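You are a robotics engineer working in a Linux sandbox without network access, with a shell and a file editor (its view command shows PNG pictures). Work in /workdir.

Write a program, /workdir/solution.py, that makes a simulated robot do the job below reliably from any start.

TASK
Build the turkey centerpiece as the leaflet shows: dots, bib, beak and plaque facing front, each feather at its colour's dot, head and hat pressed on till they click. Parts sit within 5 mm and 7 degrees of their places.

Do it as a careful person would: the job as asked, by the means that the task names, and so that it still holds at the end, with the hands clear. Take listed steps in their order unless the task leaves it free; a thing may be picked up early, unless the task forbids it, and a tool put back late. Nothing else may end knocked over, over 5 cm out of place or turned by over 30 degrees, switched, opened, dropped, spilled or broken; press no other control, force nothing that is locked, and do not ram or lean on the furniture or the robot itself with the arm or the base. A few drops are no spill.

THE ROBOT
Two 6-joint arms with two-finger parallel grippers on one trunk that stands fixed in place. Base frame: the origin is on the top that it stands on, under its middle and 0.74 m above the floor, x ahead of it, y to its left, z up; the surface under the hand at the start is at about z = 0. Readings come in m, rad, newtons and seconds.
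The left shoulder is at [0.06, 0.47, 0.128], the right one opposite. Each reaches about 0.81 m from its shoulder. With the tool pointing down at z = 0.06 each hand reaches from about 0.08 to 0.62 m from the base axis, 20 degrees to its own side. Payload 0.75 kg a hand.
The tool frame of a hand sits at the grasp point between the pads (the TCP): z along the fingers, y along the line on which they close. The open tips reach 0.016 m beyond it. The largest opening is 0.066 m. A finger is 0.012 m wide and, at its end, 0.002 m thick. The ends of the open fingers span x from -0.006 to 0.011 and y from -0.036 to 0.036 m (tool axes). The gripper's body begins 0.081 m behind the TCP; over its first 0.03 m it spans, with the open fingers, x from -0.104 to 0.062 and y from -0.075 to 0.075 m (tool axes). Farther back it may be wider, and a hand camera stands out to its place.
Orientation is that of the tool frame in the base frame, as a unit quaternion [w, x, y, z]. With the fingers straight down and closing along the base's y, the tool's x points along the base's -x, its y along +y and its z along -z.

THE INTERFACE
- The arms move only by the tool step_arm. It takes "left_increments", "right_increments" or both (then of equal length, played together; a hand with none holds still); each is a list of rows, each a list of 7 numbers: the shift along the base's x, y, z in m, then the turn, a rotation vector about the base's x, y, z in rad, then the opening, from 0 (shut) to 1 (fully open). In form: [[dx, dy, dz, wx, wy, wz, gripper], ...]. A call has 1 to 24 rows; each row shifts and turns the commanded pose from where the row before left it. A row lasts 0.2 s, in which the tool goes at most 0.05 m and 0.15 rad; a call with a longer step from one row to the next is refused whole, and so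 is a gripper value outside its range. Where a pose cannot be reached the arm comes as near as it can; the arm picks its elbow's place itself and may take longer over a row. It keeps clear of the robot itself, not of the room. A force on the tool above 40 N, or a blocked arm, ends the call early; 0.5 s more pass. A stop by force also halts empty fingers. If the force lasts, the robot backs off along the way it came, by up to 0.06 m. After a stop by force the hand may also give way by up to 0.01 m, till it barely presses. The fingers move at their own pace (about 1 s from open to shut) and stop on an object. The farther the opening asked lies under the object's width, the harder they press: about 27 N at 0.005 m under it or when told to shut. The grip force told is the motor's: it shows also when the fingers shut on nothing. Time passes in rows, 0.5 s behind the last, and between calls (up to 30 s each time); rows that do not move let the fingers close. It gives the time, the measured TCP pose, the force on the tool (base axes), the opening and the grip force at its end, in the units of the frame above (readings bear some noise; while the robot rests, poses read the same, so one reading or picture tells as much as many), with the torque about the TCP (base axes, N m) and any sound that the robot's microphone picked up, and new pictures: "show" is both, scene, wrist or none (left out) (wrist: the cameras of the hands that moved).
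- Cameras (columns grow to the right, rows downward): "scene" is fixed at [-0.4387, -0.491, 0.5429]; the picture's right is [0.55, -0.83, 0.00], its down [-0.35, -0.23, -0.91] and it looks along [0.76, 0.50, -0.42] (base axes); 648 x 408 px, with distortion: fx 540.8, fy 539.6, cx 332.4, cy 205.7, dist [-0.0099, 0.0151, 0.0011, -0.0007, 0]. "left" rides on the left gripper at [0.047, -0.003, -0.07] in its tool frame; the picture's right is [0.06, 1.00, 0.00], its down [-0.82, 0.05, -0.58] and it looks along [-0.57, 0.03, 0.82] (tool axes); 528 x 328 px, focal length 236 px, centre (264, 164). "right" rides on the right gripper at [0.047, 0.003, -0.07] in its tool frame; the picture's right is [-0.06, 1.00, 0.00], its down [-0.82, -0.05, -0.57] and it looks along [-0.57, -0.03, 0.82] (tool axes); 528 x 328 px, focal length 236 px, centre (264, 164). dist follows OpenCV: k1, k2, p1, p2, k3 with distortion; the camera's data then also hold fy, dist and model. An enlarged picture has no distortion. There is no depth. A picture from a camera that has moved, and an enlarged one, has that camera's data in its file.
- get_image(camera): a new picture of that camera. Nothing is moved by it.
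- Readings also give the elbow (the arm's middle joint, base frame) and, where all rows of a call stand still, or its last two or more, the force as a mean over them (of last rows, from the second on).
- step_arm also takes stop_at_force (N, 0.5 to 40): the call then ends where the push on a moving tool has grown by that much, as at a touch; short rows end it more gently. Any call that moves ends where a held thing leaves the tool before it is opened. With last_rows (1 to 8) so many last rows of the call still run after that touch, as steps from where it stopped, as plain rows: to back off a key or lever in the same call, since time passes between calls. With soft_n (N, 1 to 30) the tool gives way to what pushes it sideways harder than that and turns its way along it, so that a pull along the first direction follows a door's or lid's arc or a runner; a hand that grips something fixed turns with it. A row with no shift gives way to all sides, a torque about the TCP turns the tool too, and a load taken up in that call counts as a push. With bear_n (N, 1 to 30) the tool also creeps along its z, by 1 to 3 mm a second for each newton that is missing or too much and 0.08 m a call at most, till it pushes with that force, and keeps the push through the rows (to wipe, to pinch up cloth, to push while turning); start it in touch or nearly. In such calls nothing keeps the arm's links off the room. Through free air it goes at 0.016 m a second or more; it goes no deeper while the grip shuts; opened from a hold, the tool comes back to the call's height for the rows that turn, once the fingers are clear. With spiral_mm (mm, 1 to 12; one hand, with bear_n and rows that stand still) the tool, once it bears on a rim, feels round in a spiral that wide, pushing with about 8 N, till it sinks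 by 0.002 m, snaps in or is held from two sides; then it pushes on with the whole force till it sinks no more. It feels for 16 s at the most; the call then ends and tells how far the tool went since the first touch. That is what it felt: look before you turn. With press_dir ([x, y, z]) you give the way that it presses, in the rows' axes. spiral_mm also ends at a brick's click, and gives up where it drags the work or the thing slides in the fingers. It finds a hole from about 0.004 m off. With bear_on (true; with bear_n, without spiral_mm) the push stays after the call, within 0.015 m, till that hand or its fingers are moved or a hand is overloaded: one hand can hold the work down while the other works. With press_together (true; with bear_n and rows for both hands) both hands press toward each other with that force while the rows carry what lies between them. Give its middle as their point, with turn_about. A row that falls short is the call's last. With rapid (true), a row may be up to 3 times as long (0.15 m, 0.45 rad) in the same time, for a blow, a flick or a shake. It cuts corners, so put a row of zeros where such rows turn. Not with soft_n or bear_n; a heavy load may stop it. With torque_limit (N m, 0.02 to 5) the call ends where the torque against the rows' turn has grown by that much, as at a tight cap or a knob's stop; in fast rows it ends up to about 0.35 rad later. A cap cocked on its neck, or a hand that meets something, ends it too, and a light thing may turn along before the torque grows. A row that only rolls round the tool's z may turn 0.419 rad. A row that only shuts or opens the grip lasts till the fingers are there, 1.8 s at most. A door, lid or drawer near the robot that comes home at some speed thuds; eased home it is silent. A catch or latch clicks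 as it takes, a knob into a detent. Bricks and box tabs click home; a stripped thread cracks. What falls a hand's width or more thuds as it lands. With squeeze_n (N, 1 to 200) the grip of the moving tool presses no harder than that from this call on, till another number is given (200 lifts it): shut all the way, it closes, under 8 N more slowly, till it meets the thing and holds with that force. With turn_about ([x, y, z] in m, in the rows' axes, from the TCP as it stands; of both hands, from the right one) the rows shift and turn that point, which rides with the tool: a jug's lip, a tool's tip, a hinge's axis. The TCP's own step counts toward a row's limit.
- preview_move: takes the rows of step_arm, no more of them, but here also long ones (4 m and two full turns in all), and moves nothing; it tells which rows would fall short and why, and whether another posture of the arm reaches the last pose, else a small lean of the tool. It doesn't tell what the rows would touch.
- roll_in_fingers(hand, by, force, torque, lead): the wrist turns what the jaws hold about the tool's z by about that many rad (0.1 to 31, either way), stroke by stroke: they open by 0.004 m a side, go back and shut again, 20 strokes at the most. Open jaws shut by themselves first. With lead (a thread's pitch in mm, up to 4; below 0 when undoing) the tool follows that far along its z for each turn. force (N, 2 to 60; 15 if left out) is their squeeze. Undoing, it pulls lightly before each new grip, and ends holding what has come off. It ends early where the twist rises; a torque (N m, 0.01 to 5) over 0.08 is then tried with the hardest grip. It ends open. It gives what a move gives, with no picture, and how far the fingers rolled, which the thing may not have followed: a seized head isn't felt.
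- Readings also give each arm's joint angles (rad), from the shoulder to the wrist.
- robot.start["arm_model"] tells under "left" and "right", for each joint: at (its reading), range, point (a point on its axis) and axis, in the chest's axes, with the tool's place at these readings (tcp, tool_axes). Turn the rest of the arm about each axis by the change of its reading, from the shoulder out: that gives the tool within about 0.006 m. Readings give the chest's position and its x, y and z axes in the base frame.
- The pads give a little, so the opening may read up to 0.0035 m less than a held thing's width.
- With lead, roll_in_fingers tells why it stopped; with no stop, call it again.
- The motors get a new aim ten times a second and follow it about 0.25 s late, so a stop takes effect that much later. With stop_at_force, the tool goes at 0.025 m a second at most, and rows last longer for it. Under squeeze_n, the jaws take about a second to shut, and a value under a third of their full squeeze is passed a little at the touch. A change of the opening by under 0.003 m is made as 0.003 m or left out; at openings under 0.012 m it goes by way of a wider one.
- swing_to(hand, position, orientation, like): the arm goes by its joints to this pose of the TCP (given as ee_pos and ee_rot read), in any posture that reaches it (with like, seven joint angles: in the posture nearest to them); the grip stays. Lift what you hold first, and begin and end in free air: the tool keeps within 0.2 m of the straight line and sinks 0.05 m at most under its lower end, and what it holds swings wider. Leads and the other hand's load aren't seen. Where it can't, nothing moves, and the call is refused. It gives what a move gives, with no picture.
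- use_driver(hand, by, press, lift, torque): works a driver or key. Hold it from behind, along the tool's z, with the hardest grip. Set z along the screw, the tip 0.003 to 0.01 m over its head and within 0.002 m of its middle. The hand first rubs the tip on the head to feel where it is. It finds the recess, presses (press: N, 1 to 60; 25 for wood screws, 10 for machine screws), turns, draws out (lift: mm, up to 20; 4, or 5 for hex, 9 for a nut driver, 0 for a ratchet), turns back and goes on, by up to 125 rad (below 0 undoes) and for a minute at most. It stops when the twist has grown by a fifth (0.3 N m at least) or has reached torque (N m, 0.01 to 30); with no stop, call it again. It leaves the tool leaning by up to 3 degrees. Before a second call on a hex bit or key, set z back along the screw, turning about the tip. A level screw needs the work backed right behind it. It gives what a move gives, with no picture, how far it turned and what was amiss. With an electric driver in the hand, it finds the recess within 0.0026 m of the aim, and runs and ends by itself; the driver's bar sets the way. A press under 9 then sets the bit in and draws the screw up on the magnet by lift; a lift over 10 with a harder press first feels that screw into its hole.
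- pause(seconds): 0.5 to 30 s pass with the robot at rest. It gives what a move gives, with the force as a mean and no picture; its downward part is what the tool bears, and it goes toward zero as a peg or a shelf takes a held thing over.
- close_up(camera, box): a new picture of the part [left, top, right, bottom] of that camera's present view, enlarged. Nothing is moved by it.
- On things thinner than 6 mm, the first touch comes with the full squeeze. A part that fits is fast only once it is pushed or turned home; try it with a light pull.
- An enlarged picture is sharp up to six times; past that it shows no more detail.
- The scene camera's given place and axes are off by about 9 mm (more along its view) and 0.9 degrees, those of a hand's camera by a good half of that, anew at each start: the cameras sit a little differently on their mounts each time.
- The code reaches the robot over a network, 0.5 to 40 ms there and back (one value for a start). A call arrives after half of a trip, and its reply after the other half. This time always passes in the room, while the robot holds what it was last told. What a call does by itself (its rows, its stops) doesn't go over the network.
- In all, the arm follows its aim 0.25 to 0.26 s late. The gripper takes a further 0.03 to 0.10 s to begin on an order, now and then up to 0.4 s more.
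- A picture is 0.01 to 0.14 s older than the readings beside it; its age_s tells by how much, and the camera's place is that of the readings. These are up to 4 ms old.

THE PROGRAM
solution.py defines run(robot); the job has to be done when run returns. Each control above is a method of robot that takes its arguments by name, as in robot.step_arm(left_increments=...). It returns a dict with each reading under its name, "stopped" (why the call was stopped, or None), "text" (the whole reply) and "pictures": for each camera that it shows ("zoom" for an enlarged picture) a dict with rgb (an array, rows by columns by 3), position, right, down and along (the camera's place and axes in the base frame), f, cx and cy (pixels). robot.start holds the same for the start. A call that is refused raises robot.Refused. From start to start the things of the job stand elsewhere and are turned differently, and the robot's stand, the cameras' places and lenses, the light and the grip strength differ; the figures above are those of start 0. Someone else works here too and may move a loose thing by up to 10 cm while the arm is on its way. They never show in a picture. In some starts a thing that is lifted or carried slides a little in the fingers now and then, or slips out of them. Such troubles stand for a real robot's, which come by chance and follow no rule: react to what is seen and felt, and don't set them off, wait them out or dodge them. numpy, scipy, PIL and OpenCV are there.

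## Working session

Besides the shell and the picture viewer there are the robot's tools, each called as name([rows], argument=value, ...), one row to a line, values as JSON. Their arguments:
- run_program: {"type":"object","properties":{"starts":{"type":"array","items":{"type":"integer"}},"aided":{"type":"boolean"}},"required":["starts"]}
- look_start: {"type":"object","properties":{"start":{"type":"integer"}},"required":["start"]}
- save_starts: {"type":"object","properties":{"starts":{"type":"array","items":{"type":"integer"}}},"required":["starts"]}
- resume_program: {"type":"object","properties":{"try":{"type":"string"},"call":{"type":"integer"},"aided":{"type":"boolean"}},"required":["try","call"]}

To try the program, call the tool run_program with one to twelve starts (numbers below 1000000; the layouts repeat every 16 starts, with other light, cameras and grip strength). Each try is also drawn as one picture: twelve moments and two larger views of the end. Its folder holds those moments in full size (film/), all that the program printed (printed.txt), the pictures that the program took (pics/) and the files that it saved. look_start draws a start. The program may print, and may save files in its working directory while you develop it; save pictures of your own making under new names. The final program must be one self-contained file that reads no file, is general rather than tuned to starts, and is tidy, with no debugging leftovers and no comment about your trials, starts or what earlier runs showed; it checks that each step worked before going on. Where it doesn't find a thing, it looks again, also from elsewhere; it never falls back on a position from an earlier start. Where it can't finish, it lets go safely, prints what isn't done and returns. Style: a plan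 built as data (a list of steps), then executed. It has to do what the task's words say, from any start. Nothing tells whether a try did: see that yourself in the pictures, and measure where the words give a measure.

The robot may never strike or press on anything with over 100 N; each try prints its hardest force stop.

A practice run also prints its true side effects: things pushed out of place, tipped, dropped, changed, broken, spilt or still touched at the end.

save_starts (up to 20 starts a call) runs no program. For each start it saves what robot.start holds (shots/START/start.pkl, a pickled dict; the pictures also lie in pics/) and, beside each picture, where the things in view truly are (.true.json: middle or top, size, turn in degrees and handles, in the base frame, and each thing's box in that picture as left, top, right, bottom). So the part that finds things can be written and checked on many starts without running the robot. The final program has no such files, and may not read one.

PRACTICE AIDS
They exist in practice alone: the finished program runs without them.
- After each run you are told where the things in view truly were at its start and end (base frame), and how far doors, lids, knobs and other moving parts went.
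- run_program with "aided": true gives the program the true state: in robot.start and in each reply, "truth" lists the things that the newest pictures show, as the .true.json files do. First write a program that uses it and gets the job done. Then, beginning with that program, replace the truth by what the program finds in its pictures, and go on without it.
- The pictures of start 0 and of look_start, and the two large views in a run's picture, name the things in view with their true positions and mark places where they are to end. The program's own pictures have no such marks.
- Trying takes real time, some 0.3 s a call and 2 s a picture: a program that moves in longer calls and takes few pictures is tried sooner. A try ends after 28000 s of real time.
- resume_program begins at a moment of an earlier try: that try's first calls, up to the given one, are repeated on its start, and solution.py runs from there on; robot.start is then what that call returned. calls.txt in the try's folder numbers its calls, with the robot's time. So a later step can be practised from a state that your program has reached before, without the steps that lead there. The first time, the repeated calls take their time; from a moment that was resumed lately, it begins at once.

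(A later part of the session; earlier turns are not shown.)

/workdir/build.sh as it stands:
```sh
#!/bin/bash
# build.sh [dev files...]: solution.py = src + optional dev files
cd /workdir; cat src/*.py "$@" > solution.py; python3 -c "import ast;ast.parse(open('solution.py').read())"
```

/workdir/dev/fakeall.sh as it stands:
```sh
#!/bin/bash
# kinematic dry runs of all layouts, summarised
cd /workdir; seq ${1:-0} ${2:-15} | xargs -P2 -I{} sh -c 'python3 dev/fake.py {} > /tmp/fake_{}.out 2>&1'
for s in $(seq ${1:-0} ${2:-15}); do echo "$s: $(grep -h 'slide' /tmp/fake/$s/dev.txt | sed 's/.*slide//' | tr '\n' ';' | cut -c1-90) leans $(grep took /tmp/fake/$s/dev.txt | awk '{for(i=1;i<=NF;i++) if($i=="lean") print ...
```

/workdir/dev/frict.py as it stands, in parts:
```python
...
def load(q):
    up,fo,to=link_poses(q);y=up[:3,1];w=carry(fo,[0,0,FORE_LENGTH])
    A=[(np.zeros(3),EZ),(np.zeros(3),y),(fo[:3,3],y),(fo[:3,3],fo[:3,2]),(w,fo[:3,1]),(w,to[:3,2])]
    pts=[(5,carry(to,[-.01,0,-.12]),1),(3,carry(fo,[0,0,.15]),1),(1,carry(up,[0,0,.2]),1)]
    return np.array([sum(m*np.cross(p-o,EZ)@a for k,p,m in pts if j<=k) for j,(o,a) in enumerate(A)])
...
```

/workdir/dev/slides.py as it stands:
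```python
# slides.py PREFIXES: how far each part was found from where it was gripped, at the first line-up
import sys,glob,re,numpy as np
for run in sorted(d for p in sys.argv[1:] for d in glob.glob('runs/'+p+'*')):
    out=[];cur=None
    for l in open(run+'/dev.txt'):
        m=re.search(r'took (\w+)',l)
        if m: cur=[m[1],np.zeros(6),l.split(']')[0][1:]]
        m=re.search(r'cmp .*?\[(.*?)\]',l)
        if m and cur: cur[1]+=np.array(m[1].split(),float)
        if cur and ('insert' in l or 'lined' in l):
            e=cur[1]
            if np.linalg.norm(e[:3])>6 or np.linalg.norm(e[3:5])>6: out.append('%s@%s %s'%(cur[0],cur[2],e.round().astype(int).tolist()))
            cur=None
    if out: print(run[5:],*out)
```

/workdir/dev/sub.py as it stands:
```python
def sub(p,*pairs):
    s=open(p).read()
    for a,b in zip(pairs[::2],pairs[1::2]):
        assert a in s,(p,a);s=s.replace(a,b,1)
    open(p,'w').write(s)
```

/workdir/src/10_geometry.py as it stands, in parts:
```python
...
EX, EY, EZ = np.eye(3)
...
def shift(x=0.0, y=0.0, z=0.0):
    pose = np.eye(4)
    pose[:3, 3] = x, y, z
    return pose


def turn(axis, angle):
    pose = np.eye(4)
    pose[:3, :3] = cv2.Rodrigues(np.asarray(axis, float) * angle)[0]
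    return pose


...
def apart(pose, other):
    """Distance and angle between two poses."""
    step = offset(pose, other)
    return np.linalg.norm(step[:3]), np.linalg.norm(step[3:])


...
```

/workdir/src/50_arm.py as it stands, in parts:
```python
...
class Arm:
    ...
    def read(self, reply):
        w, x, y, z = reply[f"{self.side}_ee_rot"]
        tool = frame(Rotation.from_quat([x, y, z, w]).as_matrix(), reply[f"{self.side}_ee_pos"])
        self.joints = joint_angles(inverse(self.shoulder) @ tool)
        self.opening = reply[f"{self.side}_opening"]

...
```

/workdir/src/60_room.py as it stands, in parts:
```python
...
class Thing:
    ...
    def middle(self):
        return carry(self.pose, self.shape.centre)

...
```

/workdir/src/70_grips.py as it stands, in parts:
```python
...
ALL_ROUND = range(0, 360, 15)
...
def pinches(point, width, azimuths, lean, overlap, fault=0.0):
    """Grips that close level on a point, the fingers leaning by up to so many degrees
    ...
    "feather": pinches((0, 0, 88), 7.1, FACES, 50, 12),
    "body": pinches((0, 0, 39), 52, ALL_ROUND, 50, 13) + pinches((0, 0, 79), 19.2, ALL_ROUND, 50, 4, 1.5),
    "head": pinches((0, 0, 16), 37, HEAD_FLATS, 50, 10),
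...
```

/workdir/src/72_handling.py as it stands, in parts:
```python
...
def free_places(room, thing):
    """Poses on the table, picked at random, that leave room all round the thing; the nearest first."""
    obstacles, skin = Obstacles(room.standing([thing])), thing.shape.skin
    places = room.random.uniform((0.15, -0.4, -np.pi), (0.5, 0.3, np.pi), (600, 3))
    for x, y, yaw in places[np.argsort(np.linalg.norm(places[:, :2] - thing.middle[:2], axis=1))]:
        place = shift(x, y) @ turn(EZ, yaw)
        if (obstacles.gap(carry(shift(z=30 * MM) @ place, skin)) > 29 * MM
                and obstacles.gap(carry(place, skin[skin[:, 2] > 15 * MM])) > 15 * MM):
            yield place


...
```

```bash
cd /workdir; ./build.sh dev/hooks.py dev/full.py; timeout 570 dev/fakeall.sh 2>&1 | cut -c1-200 | tail -24; grep -h "took body\|bring body" /tmp/fake/*/dev.txt | awk '{$1="";printf "%s |", $0; if(NR%4==0)print ""}'
```

```text
0:  16 [106.4 -23.   -4. ] to [0.31 0.05]; leans l0 r30 l0 l0 l0 l0 l30 l0 l20 r30 r20 l0 r20 r10  [571] cpu 43 s, wall 43 s
1:  48 [-11.9 -51.4 157. ] to [0.34 0.07]; leans l0 r30 l0 l0 l10 l0 l20 l0 l20 r10 r40 r30 l0 r30 r10  [536] cpu 38 s, wall 38 s
2:  48 [ -32.8   53.3 -158. ] to [ 0.23 -0.02]; leans r0 r0 l0 l0 l0 l20 l50 l10 l20 r20 r0 r0 r0 r20  [515] cpu 56 s, wall 56 s
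3:  54 [-72.6  64.  178. ] to [0.31 0.05]; 11 [-12.6  11.1  30.8] to [0.31 0.05]; leans r10 l0 r30 l0 l0 l0 l0 l30 l0 l40 l0 r20 r20 r20  [554] cpu 45 s, wall 45 s
4:  43 [ -22.6  -62.  -141. ] to [0.31 0.05]; leans l0 r0 r30 l0 l0 l0 l0 l30 l0 l20 r20 r20 r20 r20  [529] cpu 44 s, wall 45 s
5:  41 [  37.3  -40.  -132. ] to [0.31 0.05]; leans l0 r20 l0 l0 l0 l0 l30 l0 l20 r20 r20 r20 r10  [538] cpu 46 s, wall 46 s
6:  22 [ -6.  48. -58.] to [ 0.23 -0.01]; leans r0 r10 l0 l20 l0 l20 l50 l0 l20 r20 r0 r0 r0 r20  [528] cpu 56 s, wall 57 s
7:  18 [-46.6   2.  -49. ] to [0.31 0.05]; leans l0 r30 l0 l0 l0 l0 l30 l0 l20 r20 r20 l0 r20 r20  [565] cpu 45 s, wall 45 s
8:  19 [ 50.3 -99.1  29. ] to [0.31 0.05]; leans l0 r30 l0 l0 l0 l0 l30 l0 l20 r30 r20 l0 r20 r20  [519] cpu 38 s, wall 37 s
9:  40 [  55.5   40.  -129. ] to [0.25 0.02]; leans l0 r10 l0 l0 l0 l20 l40 l0 l20 r20 r10 l0 r10 r20  [534] cpu 48 s, wall 48 s
10:  13 [ 13.3  67.1 -23. ] to [0.31 0.05]; leans l0 r20 l0 l10 l10 l0 l30 l0 l40 r50 r20 l0 r20 r20  [557] cpu 41 s, wall 41 s
11:  35 [-87.4  30.6 106. ] to [0.3  0.04]; leans l10 r20 l0 l10 l0 l0 l40 l0 l20 r20 r20 r10 r20 r20  [528] cpu 43 s, wall 43 s
12:  42 [-74.6  77.8 134. ] to [0.31 0.05]; leans r0 r10 r30 l0 l0 l0 l0 l30 l0 l20 r20 r20 r20 r20  [513] cpu 39 s, wall 39 s
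13:  27 [-129.6  136.8   26. ] to [ 0.23 -0.03]; leans r0 r0 l0 l0 l0 l30 l50 l10 l20 r30 r0 r0 r0 r20  [525] cpu 63 s, wall 63 s
14:  12 [70.6 15.8 -4. ] to [0.31 0.05]; leans l0 r30 l0 l0 l0 l0 l30 l0 l20 l10 l10 r20 l0 r20 r20  [574] cpu 43 s, wall 43 s
15:  22 [-71.5 129.1 -26. ] to [0.25 0.02]; leans r0 r20 l0 l0 l0 l30 l40 l0 l20 r20 r10 l0 r10 r20  [532] cpu 60 s, wall 59 s
 took body right lean 30 op 49.0 | bring body n 35 z 49 tilt 0 | took body right lean 10 op 49.0 | bring body n 20 z 49 tilt 0 |
 took body right lean 40 op 49.0 | bring body n 34 z 49 tilt 0 | took body right lean 50 op 49.0 | bring body n 53 z 50 tilt 0 |
 took body right lean 20 op 49.0 | bring body n 30 z 50 tilt 0 | took body right lean 20 op 49.0 | bring body n 52 z 50 tilt 0 |
 took body right lean 30 op 49.0 | bring body n 46 z 69 tilt 0 | took body left lean 10 op 49.0 | bring body n 11 z 49 tilt 0 |
 took body left lean 10 op 49.0 | bring body n 20 z 50 tilt 0 | took body right lean 20 op 49.0 | bring body n 35 z 50 tilt 0 |
 took body right lean 20 op 49.0 | bring body n 38 z 49 tilt 0 | took body left lean 0 op 18.2 | bring body n 44 z 158 tilt 16 |
 took body right lean 20 op 49.0 | bring body n 45 z 50 tilt 0 | took body right lean 20 op 49.0 | bring body n 27 z 50 tilt 0 |
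 took body right lean 20 op 49.0 | bring body n 28 z 49 tilt 0 | took body right lean 20 op 18.2 | bring body n 64 z 49 tilt 0 |
 took body right lean 30 op 49.0 | bring body n 17 z 49 tilt 1 | took body right lean 20 op 49.0 | bring body n 47 z 49 tilt 0 |
```

```bash
cd /workdir; python3 - <<'EOF'
exec(open('/workdir/dev/sub.py').read())
sub('src/70_grips.py', ''' + pinches((0, 0, 79), 19.2, ALL_ROUND, 50, 4, 1.5),''', ',')
EOF
./build.sh dev/hooks.py dev/full.py; for s in 3 7; do python3 dev/fake.py $s > /tmp/fake_$s.out 2>&1 & done; wait; for s in 1 3 7 14; do echo == $s; sed -n '/stand the body/,/set the head/p' /tmp/fake/$s/dev.txt | grep -v "cmp\|recheck" | cut -c1-150; done; python3 - <<'EOF'
import json,glob
for s in (1,3,7,14):
    f=glob.glob(f'/workdir/shots/{s}/pics/*scene*.true.json')[0];T=json.load(open(f))
    T=T['things'] if isinstance(T,dict) and 'things' in T else T
    print(s,[(t['name'].split()[-1],[round(1000*x) for x in t['centre'][:2]]) for t in T if 'feather' not in t['name'].split()[-1]][:9])
EOF
```

```text
== 1
[333] == stand the body in the plinth t 0 cpu 22
[343]  took body right lean 10 op 49.0
[345]  bring body n 20 z 49 tilt 0
[350]  set down [ 0.46 -0.1 ]
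[357]  took body right lean 40 op 49.0
[360]  bring body n 34 z 49 tilt 0
[374]  insert body IN [ 1.5  1.4 -2.  -0.   0.   0. ] body [468, -95, 45] y-152.0 t0
[378]    plinth sup 1.00 [0. 0. 0.]
[379]  examine body [ 0.  0.  0.  0.  0. -0.] body [468, -95, 45] y-152.0 t0
[379] == set the head on t 0 cpu 26
== 3
[354] == stand the body in the plinth t 0 cpu 29
[365]  took body left lean 10 op 49.0
[368]  bring body n 37 z 214 tilt 21
[373]  set down [ 0.16 -0.05]
[382]  took body right lean 20 op 49.0
[386]  bring body n 49 z 50 tilt 8
[401]  insert body IN [ 1.5 -1.4 -2.  -0.   0.   0. ] body [127, 42, 45] y53.0 t0
[405]    plinth sup 1.00 [0. 0. 0.]
[406]  examine body [0. 0. 0. 0. 0. 0.] body [127, 42, 45] y53.0 t0
[406] == set the head on t 0 cpu 35
== 7
[329] == stand the body in the plinth t 0 cpu 24
[339]  took body right lean 10 op 49.0
[341]  bring body n 11 z 49 tilt 0
[346]  set down [ 0.16 -0.3 ]
[353]  took body right lean 20 op 49.0
[357]  bring body n 65 z 50 tilt 0
[373]  insert body IN [-1.5 -1.4 -2.   0.  -0.  -0. ] 
[377]    plinth sup 1.00 [0. 0. 0.]
[378]  examine body [-0.  0. -0.  0.  0. -0.] 
[378] == set the head on t 0 cpu 28
== 14
[331] == stand the body in the plinth t 0 cpu 26
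[341]  took body left lean 10 op 49.0
[343]  bring body n 11 z 49 tilt 0
[348]  set down [0.47 0.13]
[354]  took body left lean 10 op 49.0
[356]  bring body n 20 z 50 tilt 0
[369]  insert body IN [-1.5  1.4 -2.   0.  -0.   0. ] body [465, 97, 45] y55.0 t0
[373]    plinth sup 1.00 [0. 0. 0.]
[374]  examine body [ 0.  0. -0.  0.  0. -0.] body [465, 97, 45] y55.0 t0
[374] == set the head on t 0 cpu 29
1 [('plinth', [353, 120]), ('fan', [411, -227]), ('body', [468, -95]), ('plaque', [234, -115]), ('head', [325, -114]), ('hat', [308, -264]), ('holder', [277, 398]), ('leaflet', [636, 509]), ('bottle', [735, -350])]
3 [('plinth', [385, -14]), ('fan', [484, -274]), ('body', [127, 42]), ('plaque', [224, -174]), ('head', [270, -331]), ('hat', [383, -369]), ('holder', [290, 384]), ('leaflet', [537, 367]), ('bottle', [735, -400])]
7 [('plinth', [359, 48]), ('fan', [485, -281]), ('plaque', [97, -174]), ('head', [395, -252]), ('hat', [313, -361]), ('holder', [281, 329]), ('leaflet', [620, 316]), ('bottle', [685, -450]), ('bottle', [705, -540])]
14 [('plinth', [242, 34]), ('fan', [469, -286]), ('body', [465, 97]), ('plaque', [253, -287]), ('head', [347, -186]), ('hat', [407, -357]), ('holder', [379, 346]), ('leaflet', [682, 333])]
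```

```bash
cd /workdir; python3 - <<'EOF'
exec(open('/workdir/dev/sub.py').read())
sub('src/72_handling.py', '''    places = room.random.uniform((0.15, -0.4, -np.pi), (0.5, 0.3, np.pi), (600, 3))
    for x, y, yaw in places[np.argsort(np.linalg.norm(places[:, :2] - thing.middle[:2], axis=1))]:
        place = shift(x, y) @ turn(EZ, yaw)
''','''    places = [shift(x, y) @ turn(EZ, yaw)
              for x, y, yaw in room.random.uniform((0.15, -0.4, -np.pi), (0.5, 0.3, np.pi), (1000, 3))]
    for place in sorted(places, key=lambda place: np.dot(apart(place, thing.pose), (1, 0.06))):
''')
EOF
./build.sh dev/hooks.py dev/full.py; for p in "3 7" "1 14"; do for s in $p; do python3 dev/fake.py $s > /tmp/fake_$s.out 2>&1 & done; wait; done; for s in 1 3 7 14; do echo == $s; sed -n '/stand the body/,/set the head/p' /tmp/fake/$s/dev.txt | grep -v "cmp\|recheck\|exam\|plinth s\|insert" | cut -c1-150; done
```

```text
== 1
[334] == stand the body in the plinth t 0 cpu 25
[342]  took body right lean 10 op 49.0
[344]  bring body n 13 z 50 tilt 0
[349]  set down [ 0.44 -0.13]
[355]  took body right lean 20 op 49.0
[358]  bring body n 29 z 50 tilt 0
[379] == set the head on t 0 cpu 28
== 3
[354] == stand the body in the plinth t 0 cpu 28
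[364]  took body left lean 10 op 49.0
[367]  bring body n 39 z 231 tilt 22
[372]  set down [ 0.17 -0.05]
[382]  took body right lean 20 op 49.0
[385]  bring body n 26 z 49 tilt 0
[404] == set the head on t 0 cpu 35
== 7
[329] == stand the body in the plinth t 0 cpu 24
[338]  took body right lean 10 op 49.0
[340]  bring body n 11 z 50 tilt 0
[345]  set down [ 0.16 -0.3 ]
[352]  took body right lean 20 op 49.0
[356]  bring body n 65 z 50 tilt 0
[377] == set the head on t 0 cpu 28
== 14
[328] == stand the body in the plinth t 0 cpu 25
[339]  took body left lean 30 op 49.0
[341]  bring body n 7 z 50 tilt 0
[346]  set down [0.46 0.14]
[352]  took body left lean 10 op 49.0
[354]  bring body n 18 z 97 tilt 15
[374] == set the head on t 0 cpu 30
```

run_program(starts=[81,99,103,110,100,106], aided=true)

```text
start 81: the program ran to its end; ended at 1307 s after 601 calls; force stops 0; side effects: none; picture: runs/034_start81/film.png
truly, at the start (base frame, m): turkey plinth middle [0.353, 0.12, 0.016], turned -122.0 degrees; tail fan middle [0.411, -0.227, 0.041], turned -81.0 degrees; purple feather middle [0.322, 0.404, 0.066], turned -83.0 degrees; red feather middle [0.236, 0.362, 0.066], turned -83.0 degrees; orange feather middle [0.217, 0.479, 0.066], turned -83.0 degrees; yellow feather middle [0.329, 0.342, 0.066], turned -83.0 degrees; green feather middle [0.243, 0.301, 0.066], turned -83.0 degrees; teal feather middle [0.315, 0.465, 0.066], turned -83.0 degrees; pink feather middle [0.229, 0.424, 0.066], turned -83.0 degrees; turkey body middle [0.468, -0.095, 0.045], turned -152.0 degrees; thanks plaque middle [0.234, -0.115, 0.018], turned -124.0 degrees; turkey head middle [0.325, -0.114, 0.021], turned -76.0 degrees; pilgrim hat middle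 [0.308, -0.264, 0.014], turned -33.0 degrees; feather holder middle [0.277, 0.398, 0.013], turned -83.0 degrees; turkey leaflet middle [0.636, 0.509, 0.133], turned -81.0 degrees; yellow tempera bottle middle [0.735, -0.35, 0.071], turned 0.0 degrees
truly, at the end (base frame, m): turkey plinth middle [0.337, 0.07, 0.016], turned 29.0 degrees; tail fan middle [0.309, 0.119, 0.062], turned 29.0 degrees; purple feather middle [0.23, 0.074, 0.087], turned -151.0 degrees; red feather middle [0.25, 0.085, 0.115], turned -151.0 degrees; orange feather middle [0.277, 0.1, 0.133], turned 29.0 degrees; yellow feather middle [0.311, 0.12, 0.14], turned 29.0 degrees; green feather middle [0.342, 0.137, 0.133], turned 29.0 degrees; teal feather middle [0.369, 0.152, 0.115], turned 29.0 degrees; pink feather middle [0.388, 0.164, 0.087], turned 29.0 degrees; turkey body middle [0.339, 0.069, 0.066], turned 29.0 degrees; thanks plaque middle [0.367, 0.018, 0.039], turned 29.0 degrees; turkey head middle [0.341, 0.064, 0.126], turned 30.0 degrees; pilgrim hat middle [0.338, 0.069, 0.154], turned -167.0 degrees; feather holder middle [0.277, 0.398, 0.013], turned -83.0 degrees; turkey leaflet middle [0.636, 0.509, 0.133], turned -81.0 degrees
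The turkey is built.
OK fan 0.9/0/0 yel 1.6/0/3 gre 1.8/0/3 ora 3.0/0/3 red 3.1/0/3 pur 3.2/0/3 tea 1.9/0/3 pin 2.4/0/3 bod 1.4/0/0 hea 0.7/1/0 hat 0.8/0/0 pla 1.0/0/0

start 99: the program ran to its end; ended at 1500 s after 689 calls; force stops 0; side effects: none; picture: runs/034_start99/film.png
truly, at the start (base frame, m): turkey plinth middle [0.385, -0.014, 0.016], turned -147.0 degrees; tail fan middle [0.484, -0.274, 0.041], turned -53.0 degrees; purple feather middle [0.335, 0.385, 0.066], turned -88.0 degrees; red feather middle [0.246, 0.351, 0.066], turned -88.0 degrees; orange feather middle [0.242, 0.475, 0.066], turned -88.0 degrees; yellow feather middle [0.337, 0.323, 0.066], turned -88.0 degrees; green feather middle [0.248, 0.289, 0.066], turned -88.0 degrees; teal feather middle [0.333, 0.447, 0.066], turned -88.0 degrees; pink feather middle [0.244, 0.413, 0.066], turned -88.0 degrees; turkey body middle [0.127, 0.042, 0.045], turned 53.0 degrees; thanks plaque middle [0.224, -0.174, 0.018], turned -85.0 degrees; turkey head middle [0.27, -0.331, 0.021], turned -95.0 degrees; pilgrim hat middle [0.383, -0.369, 0.014], turned -119.0 degrees; feather holder middle [0.29, 0.384, 0.013], turned -88.0 degrees; turkey leaflet middle [0.537, 0.367, 0.133], turned -90.0 degrees; yellow tempera bottle middle [0.735, -0.4, 0.071], turned 0.0 degrees
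truly, at the end (base frame, m): turkey plinth middle [0.31, 0.049, 0.016], turned 26.0 degrees; tail fan middle [0.286, 0.099, 0.062], turned 25.0 degrees; purple feather middle [0.204, 0.061, 0.087], turned 25.0 degrees; red feather middle [0.224, 0.07, 0.115], turned -155.0 degrees; orange feather middle [0.252, 0.083, 0.133], turned 25.0 degrees; yellow feather middle [0.288, 0.1, 0.14], turned 25.0 degrees; green feather middle [0.32, 0.115, 0.133], turned 25.0 degrees; teal feather middle [0.347, 0.129, 0.115], turned 25.0 degrees; pink feather middle [0.367, 0.139, 0.087], turned -155.0 degrees; turkey body middle [0.311, 0.047, 0.066], turned 26.0 degrees; thanks plaque middle [0.336, -0.005, 0.039], turned 25.0 degrees; turkey head middle [0.313, 0.042, 0.127], turned 26.0 degrees; pilgrim hat middle [0.31, 0.046, 0.155], turned -42.0 degrees; turkey leaflet middle [0.537, 0.367, 0.133], turned -90.0 degrees; feather holder middle [0.29, 0.384, 0.013], turned -88.0 degrees
The turkey is built.
OK fan 0.6/-1/0 yel 2.7/-1/3 gre 3.1/-1/3 ora 2.2/-1/3 red 2.3/-1/3 pur 2.2/-1/3 tea 2.5/-1/3 pin 2.3/-1/3 bod 0.5/0/0 hea 1.1/0/1 hat 1.9/0/1 pla 0.3/-1/0

start 103: the program ran to its end; ended at 1562 s after 722 calls; force stops 0; side effects: none; picture: runs/034_start103/film.png
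truly, at the start (base frame, m): turkey plinth middle [0.359, 0.048, 0.016], turned 80.0 degrees; tail fan middle [0.485, -0.281, 0.041], turned -57.0 degrees; purple feather middle [0.326, 0.332, 0.066], turned -87.0 degrees; red feather middle [0.238, 0.296, 0.066], turned -87.0 degrees; orange feather middle [0.231, 0.419, 0.066], turned -87.0 degrees; yellow feather middle [0.329, 0.27, 0.066], turned -87.0 degrees; green feather middle [0.241, 0.234, 0.066], turned -87.0 degrees; teal feather middle [0.322, 0.394, 0.066], turned -87.0 degrees; pink feather middle [0.234, 0.357, 0.066], turned -87.0 degrees; turkey body middle [0.436, -0.131, 0.045], turned -143.0 degrees; thanks plaque middle [0.097, -0.174, 0.018], turned -94.0 degrees; turkey head middle [0.395, -0.252, 0.021], turned -8.0 degrees; pilgrim hat middle [0.313, -0.361, 0.014], turned -98.0 degrees; feather holder middle [0.281, 0.329, 0.013], turned -87.0 degrees; yellow tempera bottle middle [0.685, -0.45, 0.071], turned 0.0 degrees; brown tempera bottle middle [0.705, -0.54, 0.071], turned 0.0 degrees
truly, at the end (base frame, m): turkey plinth middle [0.317, 0.053, 0.016], turned 36.0 degrees; tail fan middle [0.284, 0.097, 0.062], turned 36.0 degrees; purple feather middle [0.21, 0.045, 0.087], turned -144.0 degrees; red feather middle [0.229, 0.057, 0.115], turned -144.0 degrees; orange feather middle [0.254, 0.075, 0.133], turned -144.0 degrees; yellow feather middle [0.286, 0.099, 0.14], turned 36.0 degrees; green feather middle [0.314, 0.12, 0.133], turned 36.0 degrees; teal feather middle [0.339, 0.138, 0.115], turned 36.0 degrees; pink feather middle [0.357, 0.151, 0.087], turned 36.0 degrees; turkey body middle [0.318, 0.051, 0.066], turned 36.0 degrees; thanks plaque middle [0.353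, 0.005, 0.039], turned 36.0 degrees; turkey head middle [0.321, 0.047, 0.126], turned 35.0 degrees; pilgrim hat middle [0.318, 0.051, 0.155], turned 124.0 degrees; feather holder middle [0.281, 0.329, 0.013], turned -87.0 degrees; turkey leaflet middle [0.62, 0.316, 0.133], turned -88.0 degrees; yellow tempera bottle middle [0.685, -0.45, 0.071], turned 0.0 degrees
Setback at 'put the orange feather in at its dot': the orange feather does not go into its place.
Setback at 'set the hat on': the hat is not where it was.
The turkey is built.
OK fan 1.3/0/0 yel 2.1/0/3 gre 1.9/0/3 ora 3.2/0/3 red 3.2/0/3 pur 2.8/0/3 tea 2.0/0/3 pin 1.7/0/3 bod 0.6/0/0 hea 0.5/-1/1 hat 1.2/0/1 pla 0.9/0/0

start 110: the program ran to its end; ended at 1320 s after 618 calls; force stops 0; side effects: none; picture: runs/034_start110/film.png
truly, at the start (base frame, m): turkey plinth middle [0.242, 0.034, 0.016], turned 35.0 degrees; tail fan middle [0.469, -0.286, 0.041], turned -80.0 degrees; purple feather middle [0.423, 0.352, 0.066], turned -82.0 degrees; red feather middle [0.338, 0.309, 0.066], turned -82.0 degrees; orange feather middle [0.321, 0.432, 0.066], turned -82.0 degrees; yellow feather middle [0.432, 0.291, 0.066], turned -82.0 degrees; green feather middle [0.347, 0.248, 0.066], turned -82.0 degrees; teal feather middle [0.414, 0.414, 0.066], turned -82.0 degrees; pink feather middle [0.33, 0.37, 0.066], turned -82.0 degrees; turkey body middle [0.465, 0.097, 0.045], turned 55.0 degrees; thanks plaque middle [0.253, -0.287, 0.018], turned -117.0 degrees; turkey head middle [0.347, -0.186, 0.021], turned -80.0 degrees; pilgrim hat middle [0.407, -0.357, 0.014], turned -84.0 degrees; feather holder middle [0.379, 0.346, 0.013], turned -82.0 degrees; turkey leaflet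 middle [0.682, 0.333, 0.133], turned -84.0 degrees
truly, at the end (base frame, m): turkey plinth middle [0.308, 0.047, 0.016], turned 30.0 degrees; tail fan middle [0.281, 0.095, 0.062], turned 30.0 degrees; purple feather middle [0.202, 0.05, 0.087], turned -150.0 degrees; red feather middle [0.222, 0.061, 0.115], turned -150.0 degrees; orange feather middle [0.248, 0.078, 0.134], turned -150.0 degrees; yellow feather middle [0.283, 0.096, 0.14], turned 30.0 degrees; green feather middle [0.313, 0.114, 0.133], turned 30.0 degrees; teal feather middle [0.34, 0.13, 0.115], turned 30.0 degrees; pink feather middle [0.359, 0.141, 0.087], turned 30.0 degrees; turkey body middle [0.31, 0.046, 0.066], turned 30.0 degrees; thanks plaque middle [0.339, -0.004, 0.039], turned 30.0 degrees; turkey head middle [0.311, 0.042, 0.127], turned 31.0 degrees; pilgrim hat middle [0.308, 0.047, 0.155], turned 64.0 degrees; feather holder middle [0.379, 0.346, 0.013], turned -82.0 degrees
The turkey is built.
OK fan 1.1/0/0 yel 3.1/0/3 gre 2.8/0/3 ora 1.8/0/3 red 1.9/0/3 pur 2.0/0/3 tea 3.4/0/3 pin 2.7/0/3 bod 1.4/0/0 hea 1.3/1/3 hat 2.3/0/3 pla 1.4/0/0

start 100: the program ran to its end; ended at 1404 s after 643 calls; force stops 0; side effects: none; picture: runs/034_start100/film.png
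truly, at the start (base frame, m): turkey plinth middle [0.335, 0.112, 0.016], turned 172.0 degrees; tail fan middle [0.481, -0.148, 0.041], turned -102.0 degrees; purple feather middle [0.39, 0.432, 0.066], turned -54.0 degrees; red feather middle [0.335, 0.354, 0.066], turned -54.0 degrees; orange feather middle [0.262, 0.454, 0.066], turned -54.0 degrees; yellow feather middle [0.426, 0.382, 0.066], turned -54.0 degrees; green feather middle [0.371, 0.304, 0.066], turned -54.0 degrees; teal feather middle [0.353, 0.482, 0.066], turned -54.0 degrees; pink feather middle [0.298, 0.404, 0.066], turned -54.0 degrees; turkey body middle [0.062, -0.241, 0.045], turned 121.0 degrees; thanks plaque middle [0.18, -0.232, 0.018], turned -70.0 degrees; turkey head middle [0.416, -0.259, 0.021], turned -114.0 degrees; pilgrim hat middle [0.385, -0.401, 0.014], turned 175.0 degrees; feather holder middle [0.353, 0.405, 0.013], turned -54.0 degrees; turkey leaflet middle [0.646, 0.317, 0.133], turned -92.0 degrees
truly, at the end (base frame, m): turkey plinth middle [0.312, 0.05, 0.016], turned 37.0 degrees; tail fan middle [0.277, 0.095, 0.062], turned 37.0 degrees; purple feather middle [0.204, 0.041, 0.087], turned -143.0 degrees; red feather middle [0.223, 0.054, 0.115], turned -143.0 degrees; orange feather middle [0.247, 0.072, 0.133], turned -143.0 degrees; yellow feather middle [0.279, 0.096, 0.14], turned 37.0 degrees; green feather middle [0.307, 0.118, 0.133], turned 37.0 degrees; teal feather middle [0.332, 0.136, 0.115], turned 37.0 degrees; pink feather middle [0.349, 0.15, 0.087], turned 37.0 degrees; turkey body middle [0.313, 0.049, 0.066], turned 37.0 degrees; thanks plaque middle [0.348, 0.003, 0.039], turned 37.0 degrees; turkey head middle [0.315, 0.046, 0.127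], turned 38.0 degrees; pilgrim hat middle [0.312, 0.051, 0.155], turned 99.0 degrees; feather holder middle [0.353, 0.406, 0.013], turned -54.0 degrees; turkey leaflet middle [0.646, 0.317, 0.133], turned -92.0 degrees
The turkey is built.
OK fan 1.3/0/0 yel 1.5/0/3 gre 2.3/0/3 ora 3.7/0/3 red 2.9/0/3 pur 3.6/0/3 tea 2.0/0/3 pin 2.2/0/3 bod 1.1/0/0 hea 2.0/1/2 hat 3.1/0/2 pla 0.9/0/0

start 106: the program ran to its end; ended at 1436 s after 631 calls; force stops 0; side effects: none; picture: runs/034_start106/film.png
truly, at the start (base frame, m): turkey plinth middle [0.299, -0.017, 0.016], turned 54.0 degrees; tail fan middle [0.505, -0.274, 0.041], turned -109.0 degrees; purple feather middle [0.271, 0.317, 0.066], turned -64.0 degrees; red feather middle [0.203, 0.25, 0.066], turned -64.0 degrees; orange feather middle [0.149, 0.361, 0.066], turned -64.0 degrees; yellow feather middle [0.298, 0.261, 0.066], turned -64.0 degrees; green feather middle [0.231, 0.194, 0.066], turned -64.0 degrees; teal feather middle [0.243, 0.373, 0.066], turned -64.0 degrees; pink feather middle [0.176, 0.305, 0.066], turned -64.0 degrees; thanks plaque middle [0.298, -0.366, 0.018], turned -82.0 degrees; turkey head middle [0.372, -0.34, 0.021], turned -174.0 degrees; pilgrim hat middle [0.346, -0.526, 0.014], turned -58.0 degrees; feather holder middle [0.23, 0.297, 0.013], turned -64.0 degrees; turkey leaflet middle [0.567, 0.354, 0.133], turned -87.0 degrees; yellow tempera bottle middle [0.735, -0.5, 0.071], turned 0.0 degrees; red tempera bottle middle [0.755, -0.41, 0.071], turned 0.0 degrees
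truly, at the end (base frame, m): turkey plinth middle [0.304, 0.051, 0.016], turned 31.0 degrees; tail fan middle [0.275, 0.098, 0.062], turned 31.0 degrees; purple feather middle [0.197, 0.052, 0.087], turned -149.0 degrees; red feather middle [0.217, 0.063, 0.115], turned -149.0 degrees; orange feather middle [0.243, 0.079, 0.133], turned 31.0 degrees; yellow feather middle [0.273, 0.097, 0.14], turned 31.0 degrees; green feather middle [0.307, 0.118, 0.133], turned 31.0 degrees; teal feather middle [0.334, 0.134, 0.115], turned 31.0 degrees; pink feather middle [0.353, 0.146, 0.087], turned -149.0 degrees; turkey body middle [0.305, 0.049, 0.066], turned 31.0 degrees; thanks plaque middle [0.335, 0.0, 0.039], turned 31.0 degrees; turkey head middle [0.307, 0.045, 0.126], turned 30.0 degrees; pilgrim hat middle [0.305, 0.049, 0.154], turned -135.0 degrees; turkey leaflet middle [0.567, 0.354, 0.133], turned -87.0 degrees; feather holder middle [0.229, 0.298, 0.013], turned -64.0 degrees
Setback at 'stand the body in the plinth': the body is not where it was.
The turkey is built.
OK fan 1.0/0/0 yel 3.0/0/3 gre 2.1/0/3 ora 2.9/0/3 red 2.7/0/3 pur 2.7/0/3 tea 2.6/0/3 pin 2.5/0/3 bod 0.5/0/0 hea 0.6/-1/0 hat 0.3/0/0 pla 0.4/0/0
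```

```bash
cd /workdir; grep -h "body" runs/034*/dev.txt | grep "took\|bring\|insert" | cut -c1-130; python3 dev/slides.py 034; echo; sed -n '/put the orange/,/put the red/p' runs/034_start103/dev.txt | cut -c1-160
```

```text
[473]  took body right lean 20 op 54.1
[477]  bring body n 47 z 49 tilt 0
[491]  insert body IN [ 0.1 -0.3  0.9  0.1 -0.1 -0.1] body [313, 49, 67] y37.0 t0
[493]  took body right lean 20 op 52.4
[496]  bring body n 33 z 50 tilt 0
[509]  insert body IN [-1.3 -1.4  1.4  0.2 -0.1  0.1] body [319, 50, 67] y36.0 t2
[447]  took body right lean 40 op 53.6
[451]  bring body n 47 z 49 tilt 0
[469]  insert body IN [ 0.2 -0.1  1.7  0.4 -0.2 -0.1] body [305, 49, 67] y31.0 t0
[430]  took body left lean 20 op 52.2
[432]  bring body n 20 z 49 tilt 0
[454]  took body right lean 40 op 49.7
[457]  bring body n 31 z 49 tilt 0
[472]  insert body IN [ 1.9  0.5  2.   0.2 -0.3 -0.2] body [311, 47, 67] y30.0 t1
[433]  took body right lean 50 op 52.9
[436]  bring body n 40 z 49 tilt 12
[452]  insert body IN [-0.5 -0.5  1.6  0.4 -0.1  0.1] body [339, 68, 67] y29.0 t1
[454]  took body right lean 20 op 48.6
[456]  bring body n 15 z 59 tilt 2
[478]  took body right lean 20 op 54.1
[480]  bring body n 18 z 50 tilt 0
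[496]  insert body IN [-0.5 -0.4  0.7  0.4 -0.1 -0. ] body [311, 47, 67] y25.0 t0
034_start103 green@241 [1, -1, -9, 0, 0, 0] head@528 [-2, 0, 6, -4, 3, -2]
034_start110 yellow@204 [0, -1, -6, 0, 0, 0]
034_start81 pink@399 [2, -1, -6, 1, 0, 1]

[263] == put the orange feather in at its dot t 584 cpu 38
[269]    recheck sup 0.97 [ 0.2  1.1 -0.  -0.   0.   0. ] sup 0.94 [-0.1  1.  -0.   0.3 -1.6 -0.5] lean 0.3/0
[272]    recheck sup 0.99 [-0.  -0.5  0.3 -0.1  0.  -0.1] sup 0.95 [-1.  -0.1  0.4 -0.6  0.4  0.3] lean 0.5/0
[277]  took orange feather left lean 0 op 6.8
[279]    stands True 0.98 [-0.4  0.1 -0.2  0.1  0.1  0.1] holder [281, 329, 13] y-87.0 t0 orange [231, 420, 110] y-87.0 t0
[286]    cmp r sup 0.75 0.96 [ 1.9 -0.1 -3.1 -3.8 -0.5  5.2] 
[291]    cmp r sup 0.80 0.52 0.57 [ 0.  -0.2 -0.5  2.9  0.1  1.3] UNCOUNTED
[292]    cmp l sup 0.78 0.47 0.51 [-0.   0.7  0.3  0.2 -0.1 -0.7] UNCOUNTED
[295]  insert feather OUT [ 0.1  0.6 21.5  0.7 -0.3 -0.1] orange [250, 74, 153] y-150.0 t20
[298]    plinth sup 0.90 [ 0.5  0.7 -0. ]
[300]    cmp r sup 0.78 0.52 0.52 [-1.1 -0.1 -0.2  1.4  1.   0.9] UNCOUNTED
[304]    cmp r sup 0.79 0.92 [ 0.3 -0.1 -0.7 -1.  -0.9  0.9] 
[305]    cmp l sup 0.82 0.49 0.54 [ 0.1  0.4  0.3 -0.2  0.1 -0.5] UNCOUNTED
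[308]  insert feather OUT [ 1.4  0.3 21.3  0.8 -0.4 -0. ] orange [249, 74, 153] y-151.0 t20
[311]    plinth sup 0.85 [-1.   0.6 -0.1]
[313]    cmp r sup 0.79 0.94 [-0.1 -1.7  0.4 -4.2 -0.4  3.2] 
[316]    cmp r sup 0.80 0.32 0.52 [0. 0. 0. 0. 0. 0.] UNCOUNTED
[317]    cmp l sup 0.63 0.61 0.60 [-0.2  2.2  1.4  2.  -0.1 -0.5] 
[320]  insert feather OUT [ 1.6  2.  23.2  1.  -0.4 -0.1] orange [247, 75, 152] y-154.0 t21
[323]    plinth sup 0.89 [ 1.3 -1.3 -0. ]
[324]    cmp r sup 0.88 0.81 [ 0.2  0.3  0.4  0.1  0.2 -0.3] 
[324]  examine fan [ 0.2  0.3  0.4  0.1  0.2 -0.3] fan [285, 99, 62] y36.0 t0
[324] !! SETBACK in do : the orange feather does not go into its place
[334]    cmp r sup 0.78 0.86 [ 0.6 -3.1 -1.9  2.  -0.1 -2.6] 
[338]    cmp r sup 0.77 0.83 [-0.9  2.9  0.3  0.3  0.8 -4.1] 
[339]    cmp l sup 0.78 0.57 0.57 [-0.   0.3  0.1  0.1 -0.2 -1.2] UNCOUNTED
[343]  insert feather IN [ 0.6  1.2  1.3  0.4 -0.1  0.1] orange [256, 77, 134] y-146.0 t20
[347]    plinth sup 0.93 [-0.3  1.2  0.1]
[348]    cmp r sup 0.84 0.88 [ 1.8  1.9 -0.5  1.1  1.8  0.6] 
[348]  examine orange feather [ 1.8  1.9 -0.5  1.1  1.8  0.6] orange [254, 76, 133] y-144.0 t23
[348] == put the red feather in at its dot t 762 cpu 46
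```

```bash
cd /workdir; cat dev/show.py; python3 dev/show.py runs/034_start103 286 291 292 304 313 316 2>&1 | tail; ls -la pics/a.png
```

```text
# show.py RUN calls [scale]: pictures with the prior (red) and fitted (green) edges
exec(open('/workdir/dev/core.py').read())
S=all_shapes();ims=[];lab=[]
for run,calls in zip(sys.argv[1::2],sys.argv[2::2]):
  V={v.rec['call']:v for v in load_views(run if '/' in run else 'runs/'+run)}
  for c in calls.split(','):
    raw=c.endswith('r');v=V[int(c.rstrip('r'))];im=plain(v);im=np.clip(im*(140/max(np.percentile(im,80),60)),0,255).astype(np.uint8)
    for n,p,cov,fp,fc,sup,cnt in ([] if raw else v.rec['fits'][-3:]):
        oth=arm_parts(v.rec)+[(S[m],P) for m,P in v.rec['things'].items() if m!=n]
        im=draw(v,[(S[n],fp)],oth,im)
    ims.append(im);lab.append('%s %s '%(c,v.rec['side'][0])+' '.join('%.2f'%f[5] for f in v.rec['fits'][-3:]))
sheet(ims,'/workdir/pics/a.png',cols=3,scale=1,labels=lab)
Traceback (most recent call last):
  File "/workdir/dev/show.py", line 5, in <module>
    V={v.rec['call']:v for v in load_views(run if '/' in run else 'runs/'+run)}
                                ~~~~~~~~~~^^^^^^^^^^^^^^^^^^^^^^^^^^^^^^^^^^^^
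  File "<string>", line 23, in load_views
FileNotFoundError: [Errno 2] No such file or directory: 'runs/291/views.pkl'
-rw-r--r-- 1 agent agent 447462 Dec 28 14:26 pics/a.png
```

```bash
cd /workdir; python3 dev/show.py runs/034_start103 286,291,292,304,313,316 2>&1 | tail; ls -la pics/a.png
```

```text
-rw-r--r-- 1 agent agent 1522988 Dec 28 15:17 pics/a.png
```

View /workdir/pics/a.png

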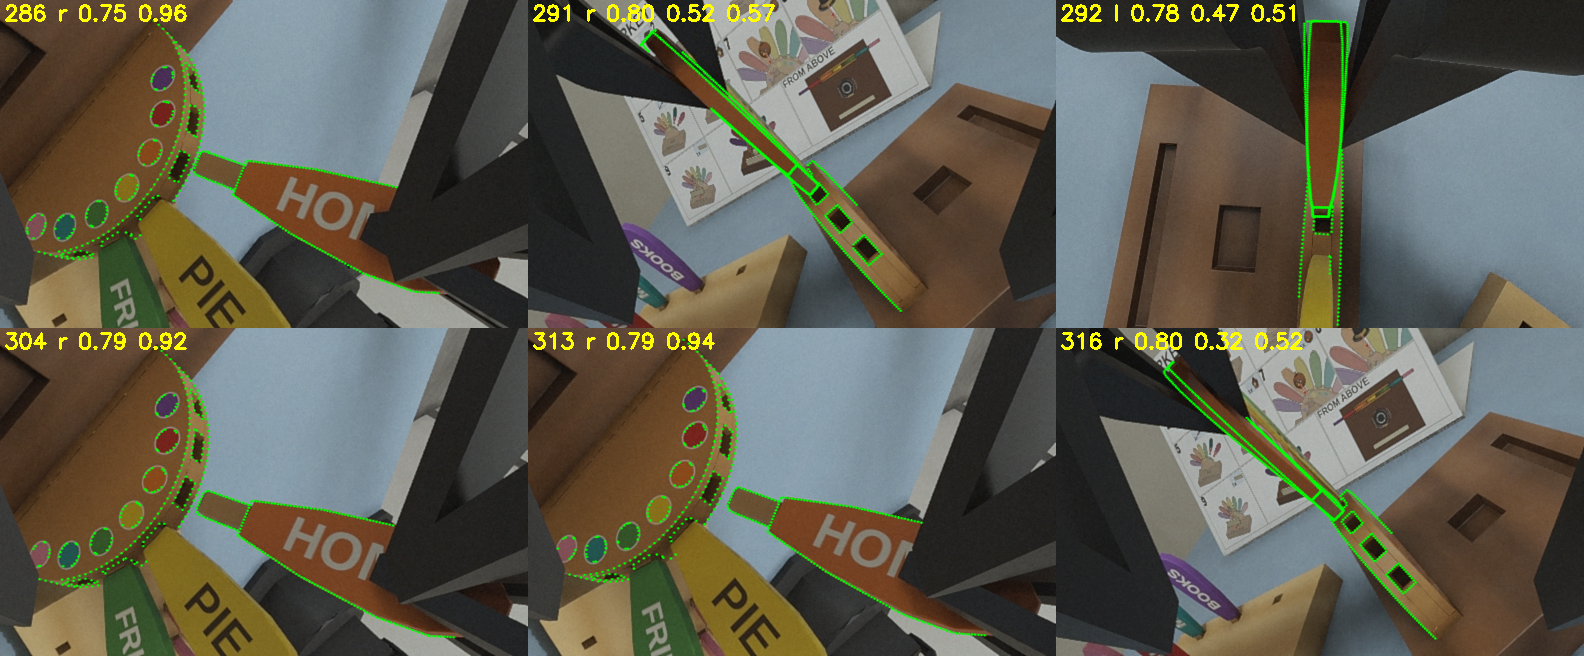

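```bash
cd /workdir; cat > dev/twists.py <<'EOF'
# twists.py PREFIXES: feathers' applied corrections against the true yaw at insertion
import sys,glob,re,numpy as np,collections
R=[];C=collections.Counter()
for run in sorted(d for p in sys.argv[1:] for d in glob.glob('runs/'+p+'*')):
    cur=None;fan=None
    for l in open(run+'/dev.txt'):
        m=re.search(r'examine fan .* y(-?[\d.]+)',l)
        if m: fan=float(m[1])
        m=re.search(r'insert (\w+) (IN|OUT)',l)
        if m: C[m[1],m[2]]+=1
        m=re.search(r'took (\w+) feather',l)
        if m: cur=[m[1],np.zeros(6),0,0]
        m=re.search(r'cmp .*?\[(.*?)\]',l)
        if m and cur: cur[1]+=np.array(m[1].split(),float);cur[2]+='UNCOUNTED' not in l
        m=re.search(r'insert feather (IN|OUT).* y(-?[\d.]+)',l)
        if m and cur:
            R.append((m[1]=='IN',cur[2],*cur[1][3:],(float(m[2])-fan+90)%180-90))
            if m[1]=='OUT': print(run[5:],cur[0],l.split(']')[0][1:],'looks',cur[2],cur[1].round(1),'yaw err',R[-1][-1])
            cur=None
R=np.array(R);print(sorted(C.items()))
for k in (1,2,3):
    r=R[R[:,1]==k]
    if len(r): print('looks',k,'n',len(r),'in %.2f'%r[:,0].mean(),'rms corr x,y,z',np.sqrt((r[:,2:5]**2).mean(0)).round(1),'yaw err rms %.1f'%np.sqrt((r[:,5]**2).mean()))
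EOF
python3 dev/twists.py 027 028 032 034
```

```text
027_start38 yellow 225 looks 3 [-2.3 -0.9 -7.3  0.1  1.4  0.2] yaw err 0.0
027_start47 purple 349 looks 2 [ 1.8  0.   0.4 -0.3  0.   2.4] yaw err -3.0
028_start34 yellow 251 looks 3 [ 0.  -1.1 -2.4  0.  -0.3  1. ] yaw err 0.0
028_start34 red 391 looks 2 [ 4.8  2.7 -0.8 -0.3 -2.3  1.7] yaw err -3.0
028_start36 yellow 271 looks 3 [ 0.6 -2.6 -0.2  0.2  0.8 -0.2] yaw err 0.0
032_start50 yellow 250 looks 3 [ 0.9 -1.3 -0.5 -0.1 -0.7  0.6] yaw err 0.0
032_start50 red 360 looks 2 [-2.9 -0.6 -1.1  0.3  0.3  1.6] yaw err -1.0
032_start56 yellow 225 looks 3 [-1.9  0.   0.5  0.2  0.7 -0.4] yaw err 1.0
034_start100 yellow 246 looks 3 [ 0.7 -2.1  0.7  0.4 -0.7  0.1] yaw err 0.0
034_start103 orange 295 looks 1 [ 1.9  0.4 -3.3 -0.7 -0.5  5.8] yaw err -6.0
[(('body', 'IN'), 35), (('body', 'OUT'), 1), (('fan', 'IN'), 37), (('fan', 'OUT'), 1), (('feather', 'IN'), 254), (('feather', 'OUT'), 14), (('hat', 'IN'), 35), (('head', 'IN'), 35), (('plaque', 'IN'), 35)]
looks 1 n 2 in 0.50 rms corr x,y,z [0.5 0.5 4.2] yaw err rms 4.5
looks 2 n 63 in 0.95 rms corr x,y,z [0.7 1.2 1.2] yaw err rms 2.1
looks 3 n 189 in 0.97 rms corr x,y,z [0.6 1.  0.7] yaw err rms 1.1
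```

```bash
cd /workdir; cat >> dev/twists.py <<'EOF'
c,e=R[:,4],R[:,5];print('slope',np.polyfit(c,e,1).round(2),'rms err %.2f, without the correction %.2f'%(np.sqrt((e**2).mean()),np.sqrt(((e+c)**2).mean())))
EOF
python3 dev/twists.py 024 025 026 027 028 032 034 | tail -1; grep -h "insert \(fan\|body\) OUT" -B6 runs/02[78]*/dev.txt runs/03[24]*/dev.txt | cut -c1-150
```

```text
slope [-1.44  0.27] rms err 1.34, without the correction 0.77
[418]    recheck sup 0.63 [-1.3 -3.4 -0.9 -0.1  0.2 -5.2]
[420]    recheck sup 0.58 [-0.1  0.   0.5  0.1  0.1 -3.3]
[424]  took body right lean 20 op 17.7
[432]    cmp l sup 0.80 0.75 [ -1.7  -1.4   0.7  -0.4  -0.4 -12.5] 
[438]    cmp l sup 0.97 0.87 [ 1.1  0.6  0.5  0.1 -0.3 -1.4] 
[439]    cmp r sup 0.98 0.70 [-0.2 -0.   0.   0.1  0.3 -0.2] 
[444]  insert body OUT [ 0.7  0.9 12.2  0.6 -0.8 -0.1] body [316, 45, 77] y29.0 t2
--
[182]    recheck sup 0.86 [-0.  -0.1 -0.   0.1  0.   0.1]
[185]  took fan right lean 30 op 18.1
[188]  bring fan n 30 z 69 tilt 0
[192]    cmp l sup 0.77 0.66 0.66 [-0.3  0.7  0.1  0.1  0.1 -0.4] 
[196]    cmp l sup 0.88 0.85 [ 0.3 -0.  -0.1 -0.2 -0.1 -0. ] 
[197]    cmp r sup 0.99 0.80 [ 0.  -0.1 -0.  -0.1 -0.   0.1] 
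[202]  insert fan OUT [ 4.9  4.  11.3  0.8 -1.2  0.4] fan [282, 101, 73] y31.0 t1
```

```bash
cd /workdir; cat > dev/corr.py <<'EOF'
# corr.py KIND PREFIXES: total correction at the first line-up, and the truth's yaw against the plinth at insertion
import sys,glob,re,numpy as np
K=sys.argv[1];R=[]
for run in sorted(d for p in sys.argv[2:] for d in glob.glob('runs/'+p+'*')):
    cur=None;fan=None
    for l in open(run+'/dev.txt'):
        m=re.search(r'examine fan .* y(-?[\d.]+)',l)
        if m: fan=float(m[1])
        if 'took '+K in l: cur=np.zeros(6)
        m=re.search(r'cmp .*?\[(.*?)\]',l)
        if m and cur is not None: cur+=np.array(m[1].split(),float)
        m=re.search(r'(insert %s|lined).*?%s .*? y(-?[\d.]+) t(\d+)'%(K,K),l)
        if m and cur is not None and fan is not None:
            R.append((*cur,(float(m[2])-fan+180)%360-180,float(m[3])));cur=None
R=np.array(R);np.set_printoptions(precision=1,suppress=True,linewidth=150)
print(K,len(R),'rms',np.sqrt((R**2).mean(0)),'max',abs(R).max(0))
EOF
for k in body head plaque; do python3 dev/corr.py $k 027 028 032;python3 dev/corr.py $k 034; done
```

```text
body 29 rms [1.6 1.6 1.6 0.8 0.8 3.3 1.1 1.3] max [ 5.7  4.5  6.2  2.9  3.1 14.1  5.   2. ]
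body 6 rms [1.2 1.2 0.7 0.2 0.4 0.2 0.6 1. ] max [2.  2.7 1.1 0.3 0.8 0.4 1.  2. ]
head 29 rms [0.8 0.8 1.2 0.8 1.2 0.3 0.5 1.5] max [1.8 1.7 5.6 3.1 4.1 0.8 1.  5. ]
head 8 rms [1.4 1.5 2.1 1.8 1.6 0.8 0.5 2.6] max [1.9 3.2 5.8 3.5 3.2 2.  1.  6. ]
plaque 29 rms [1.3 0.8 1.8 0.7 1.7 0.2 0.3 0.9] max [2.9 1.7 5.8 1.3 7.7 0.6 1.  2. ]
plaque 6 rms [1.2 0.8 1.7 0.4 1.9 0.2 0.6 0.4] max [2.  1.4 2.3 0.5 3.3 0.4 1.  1. ]
```

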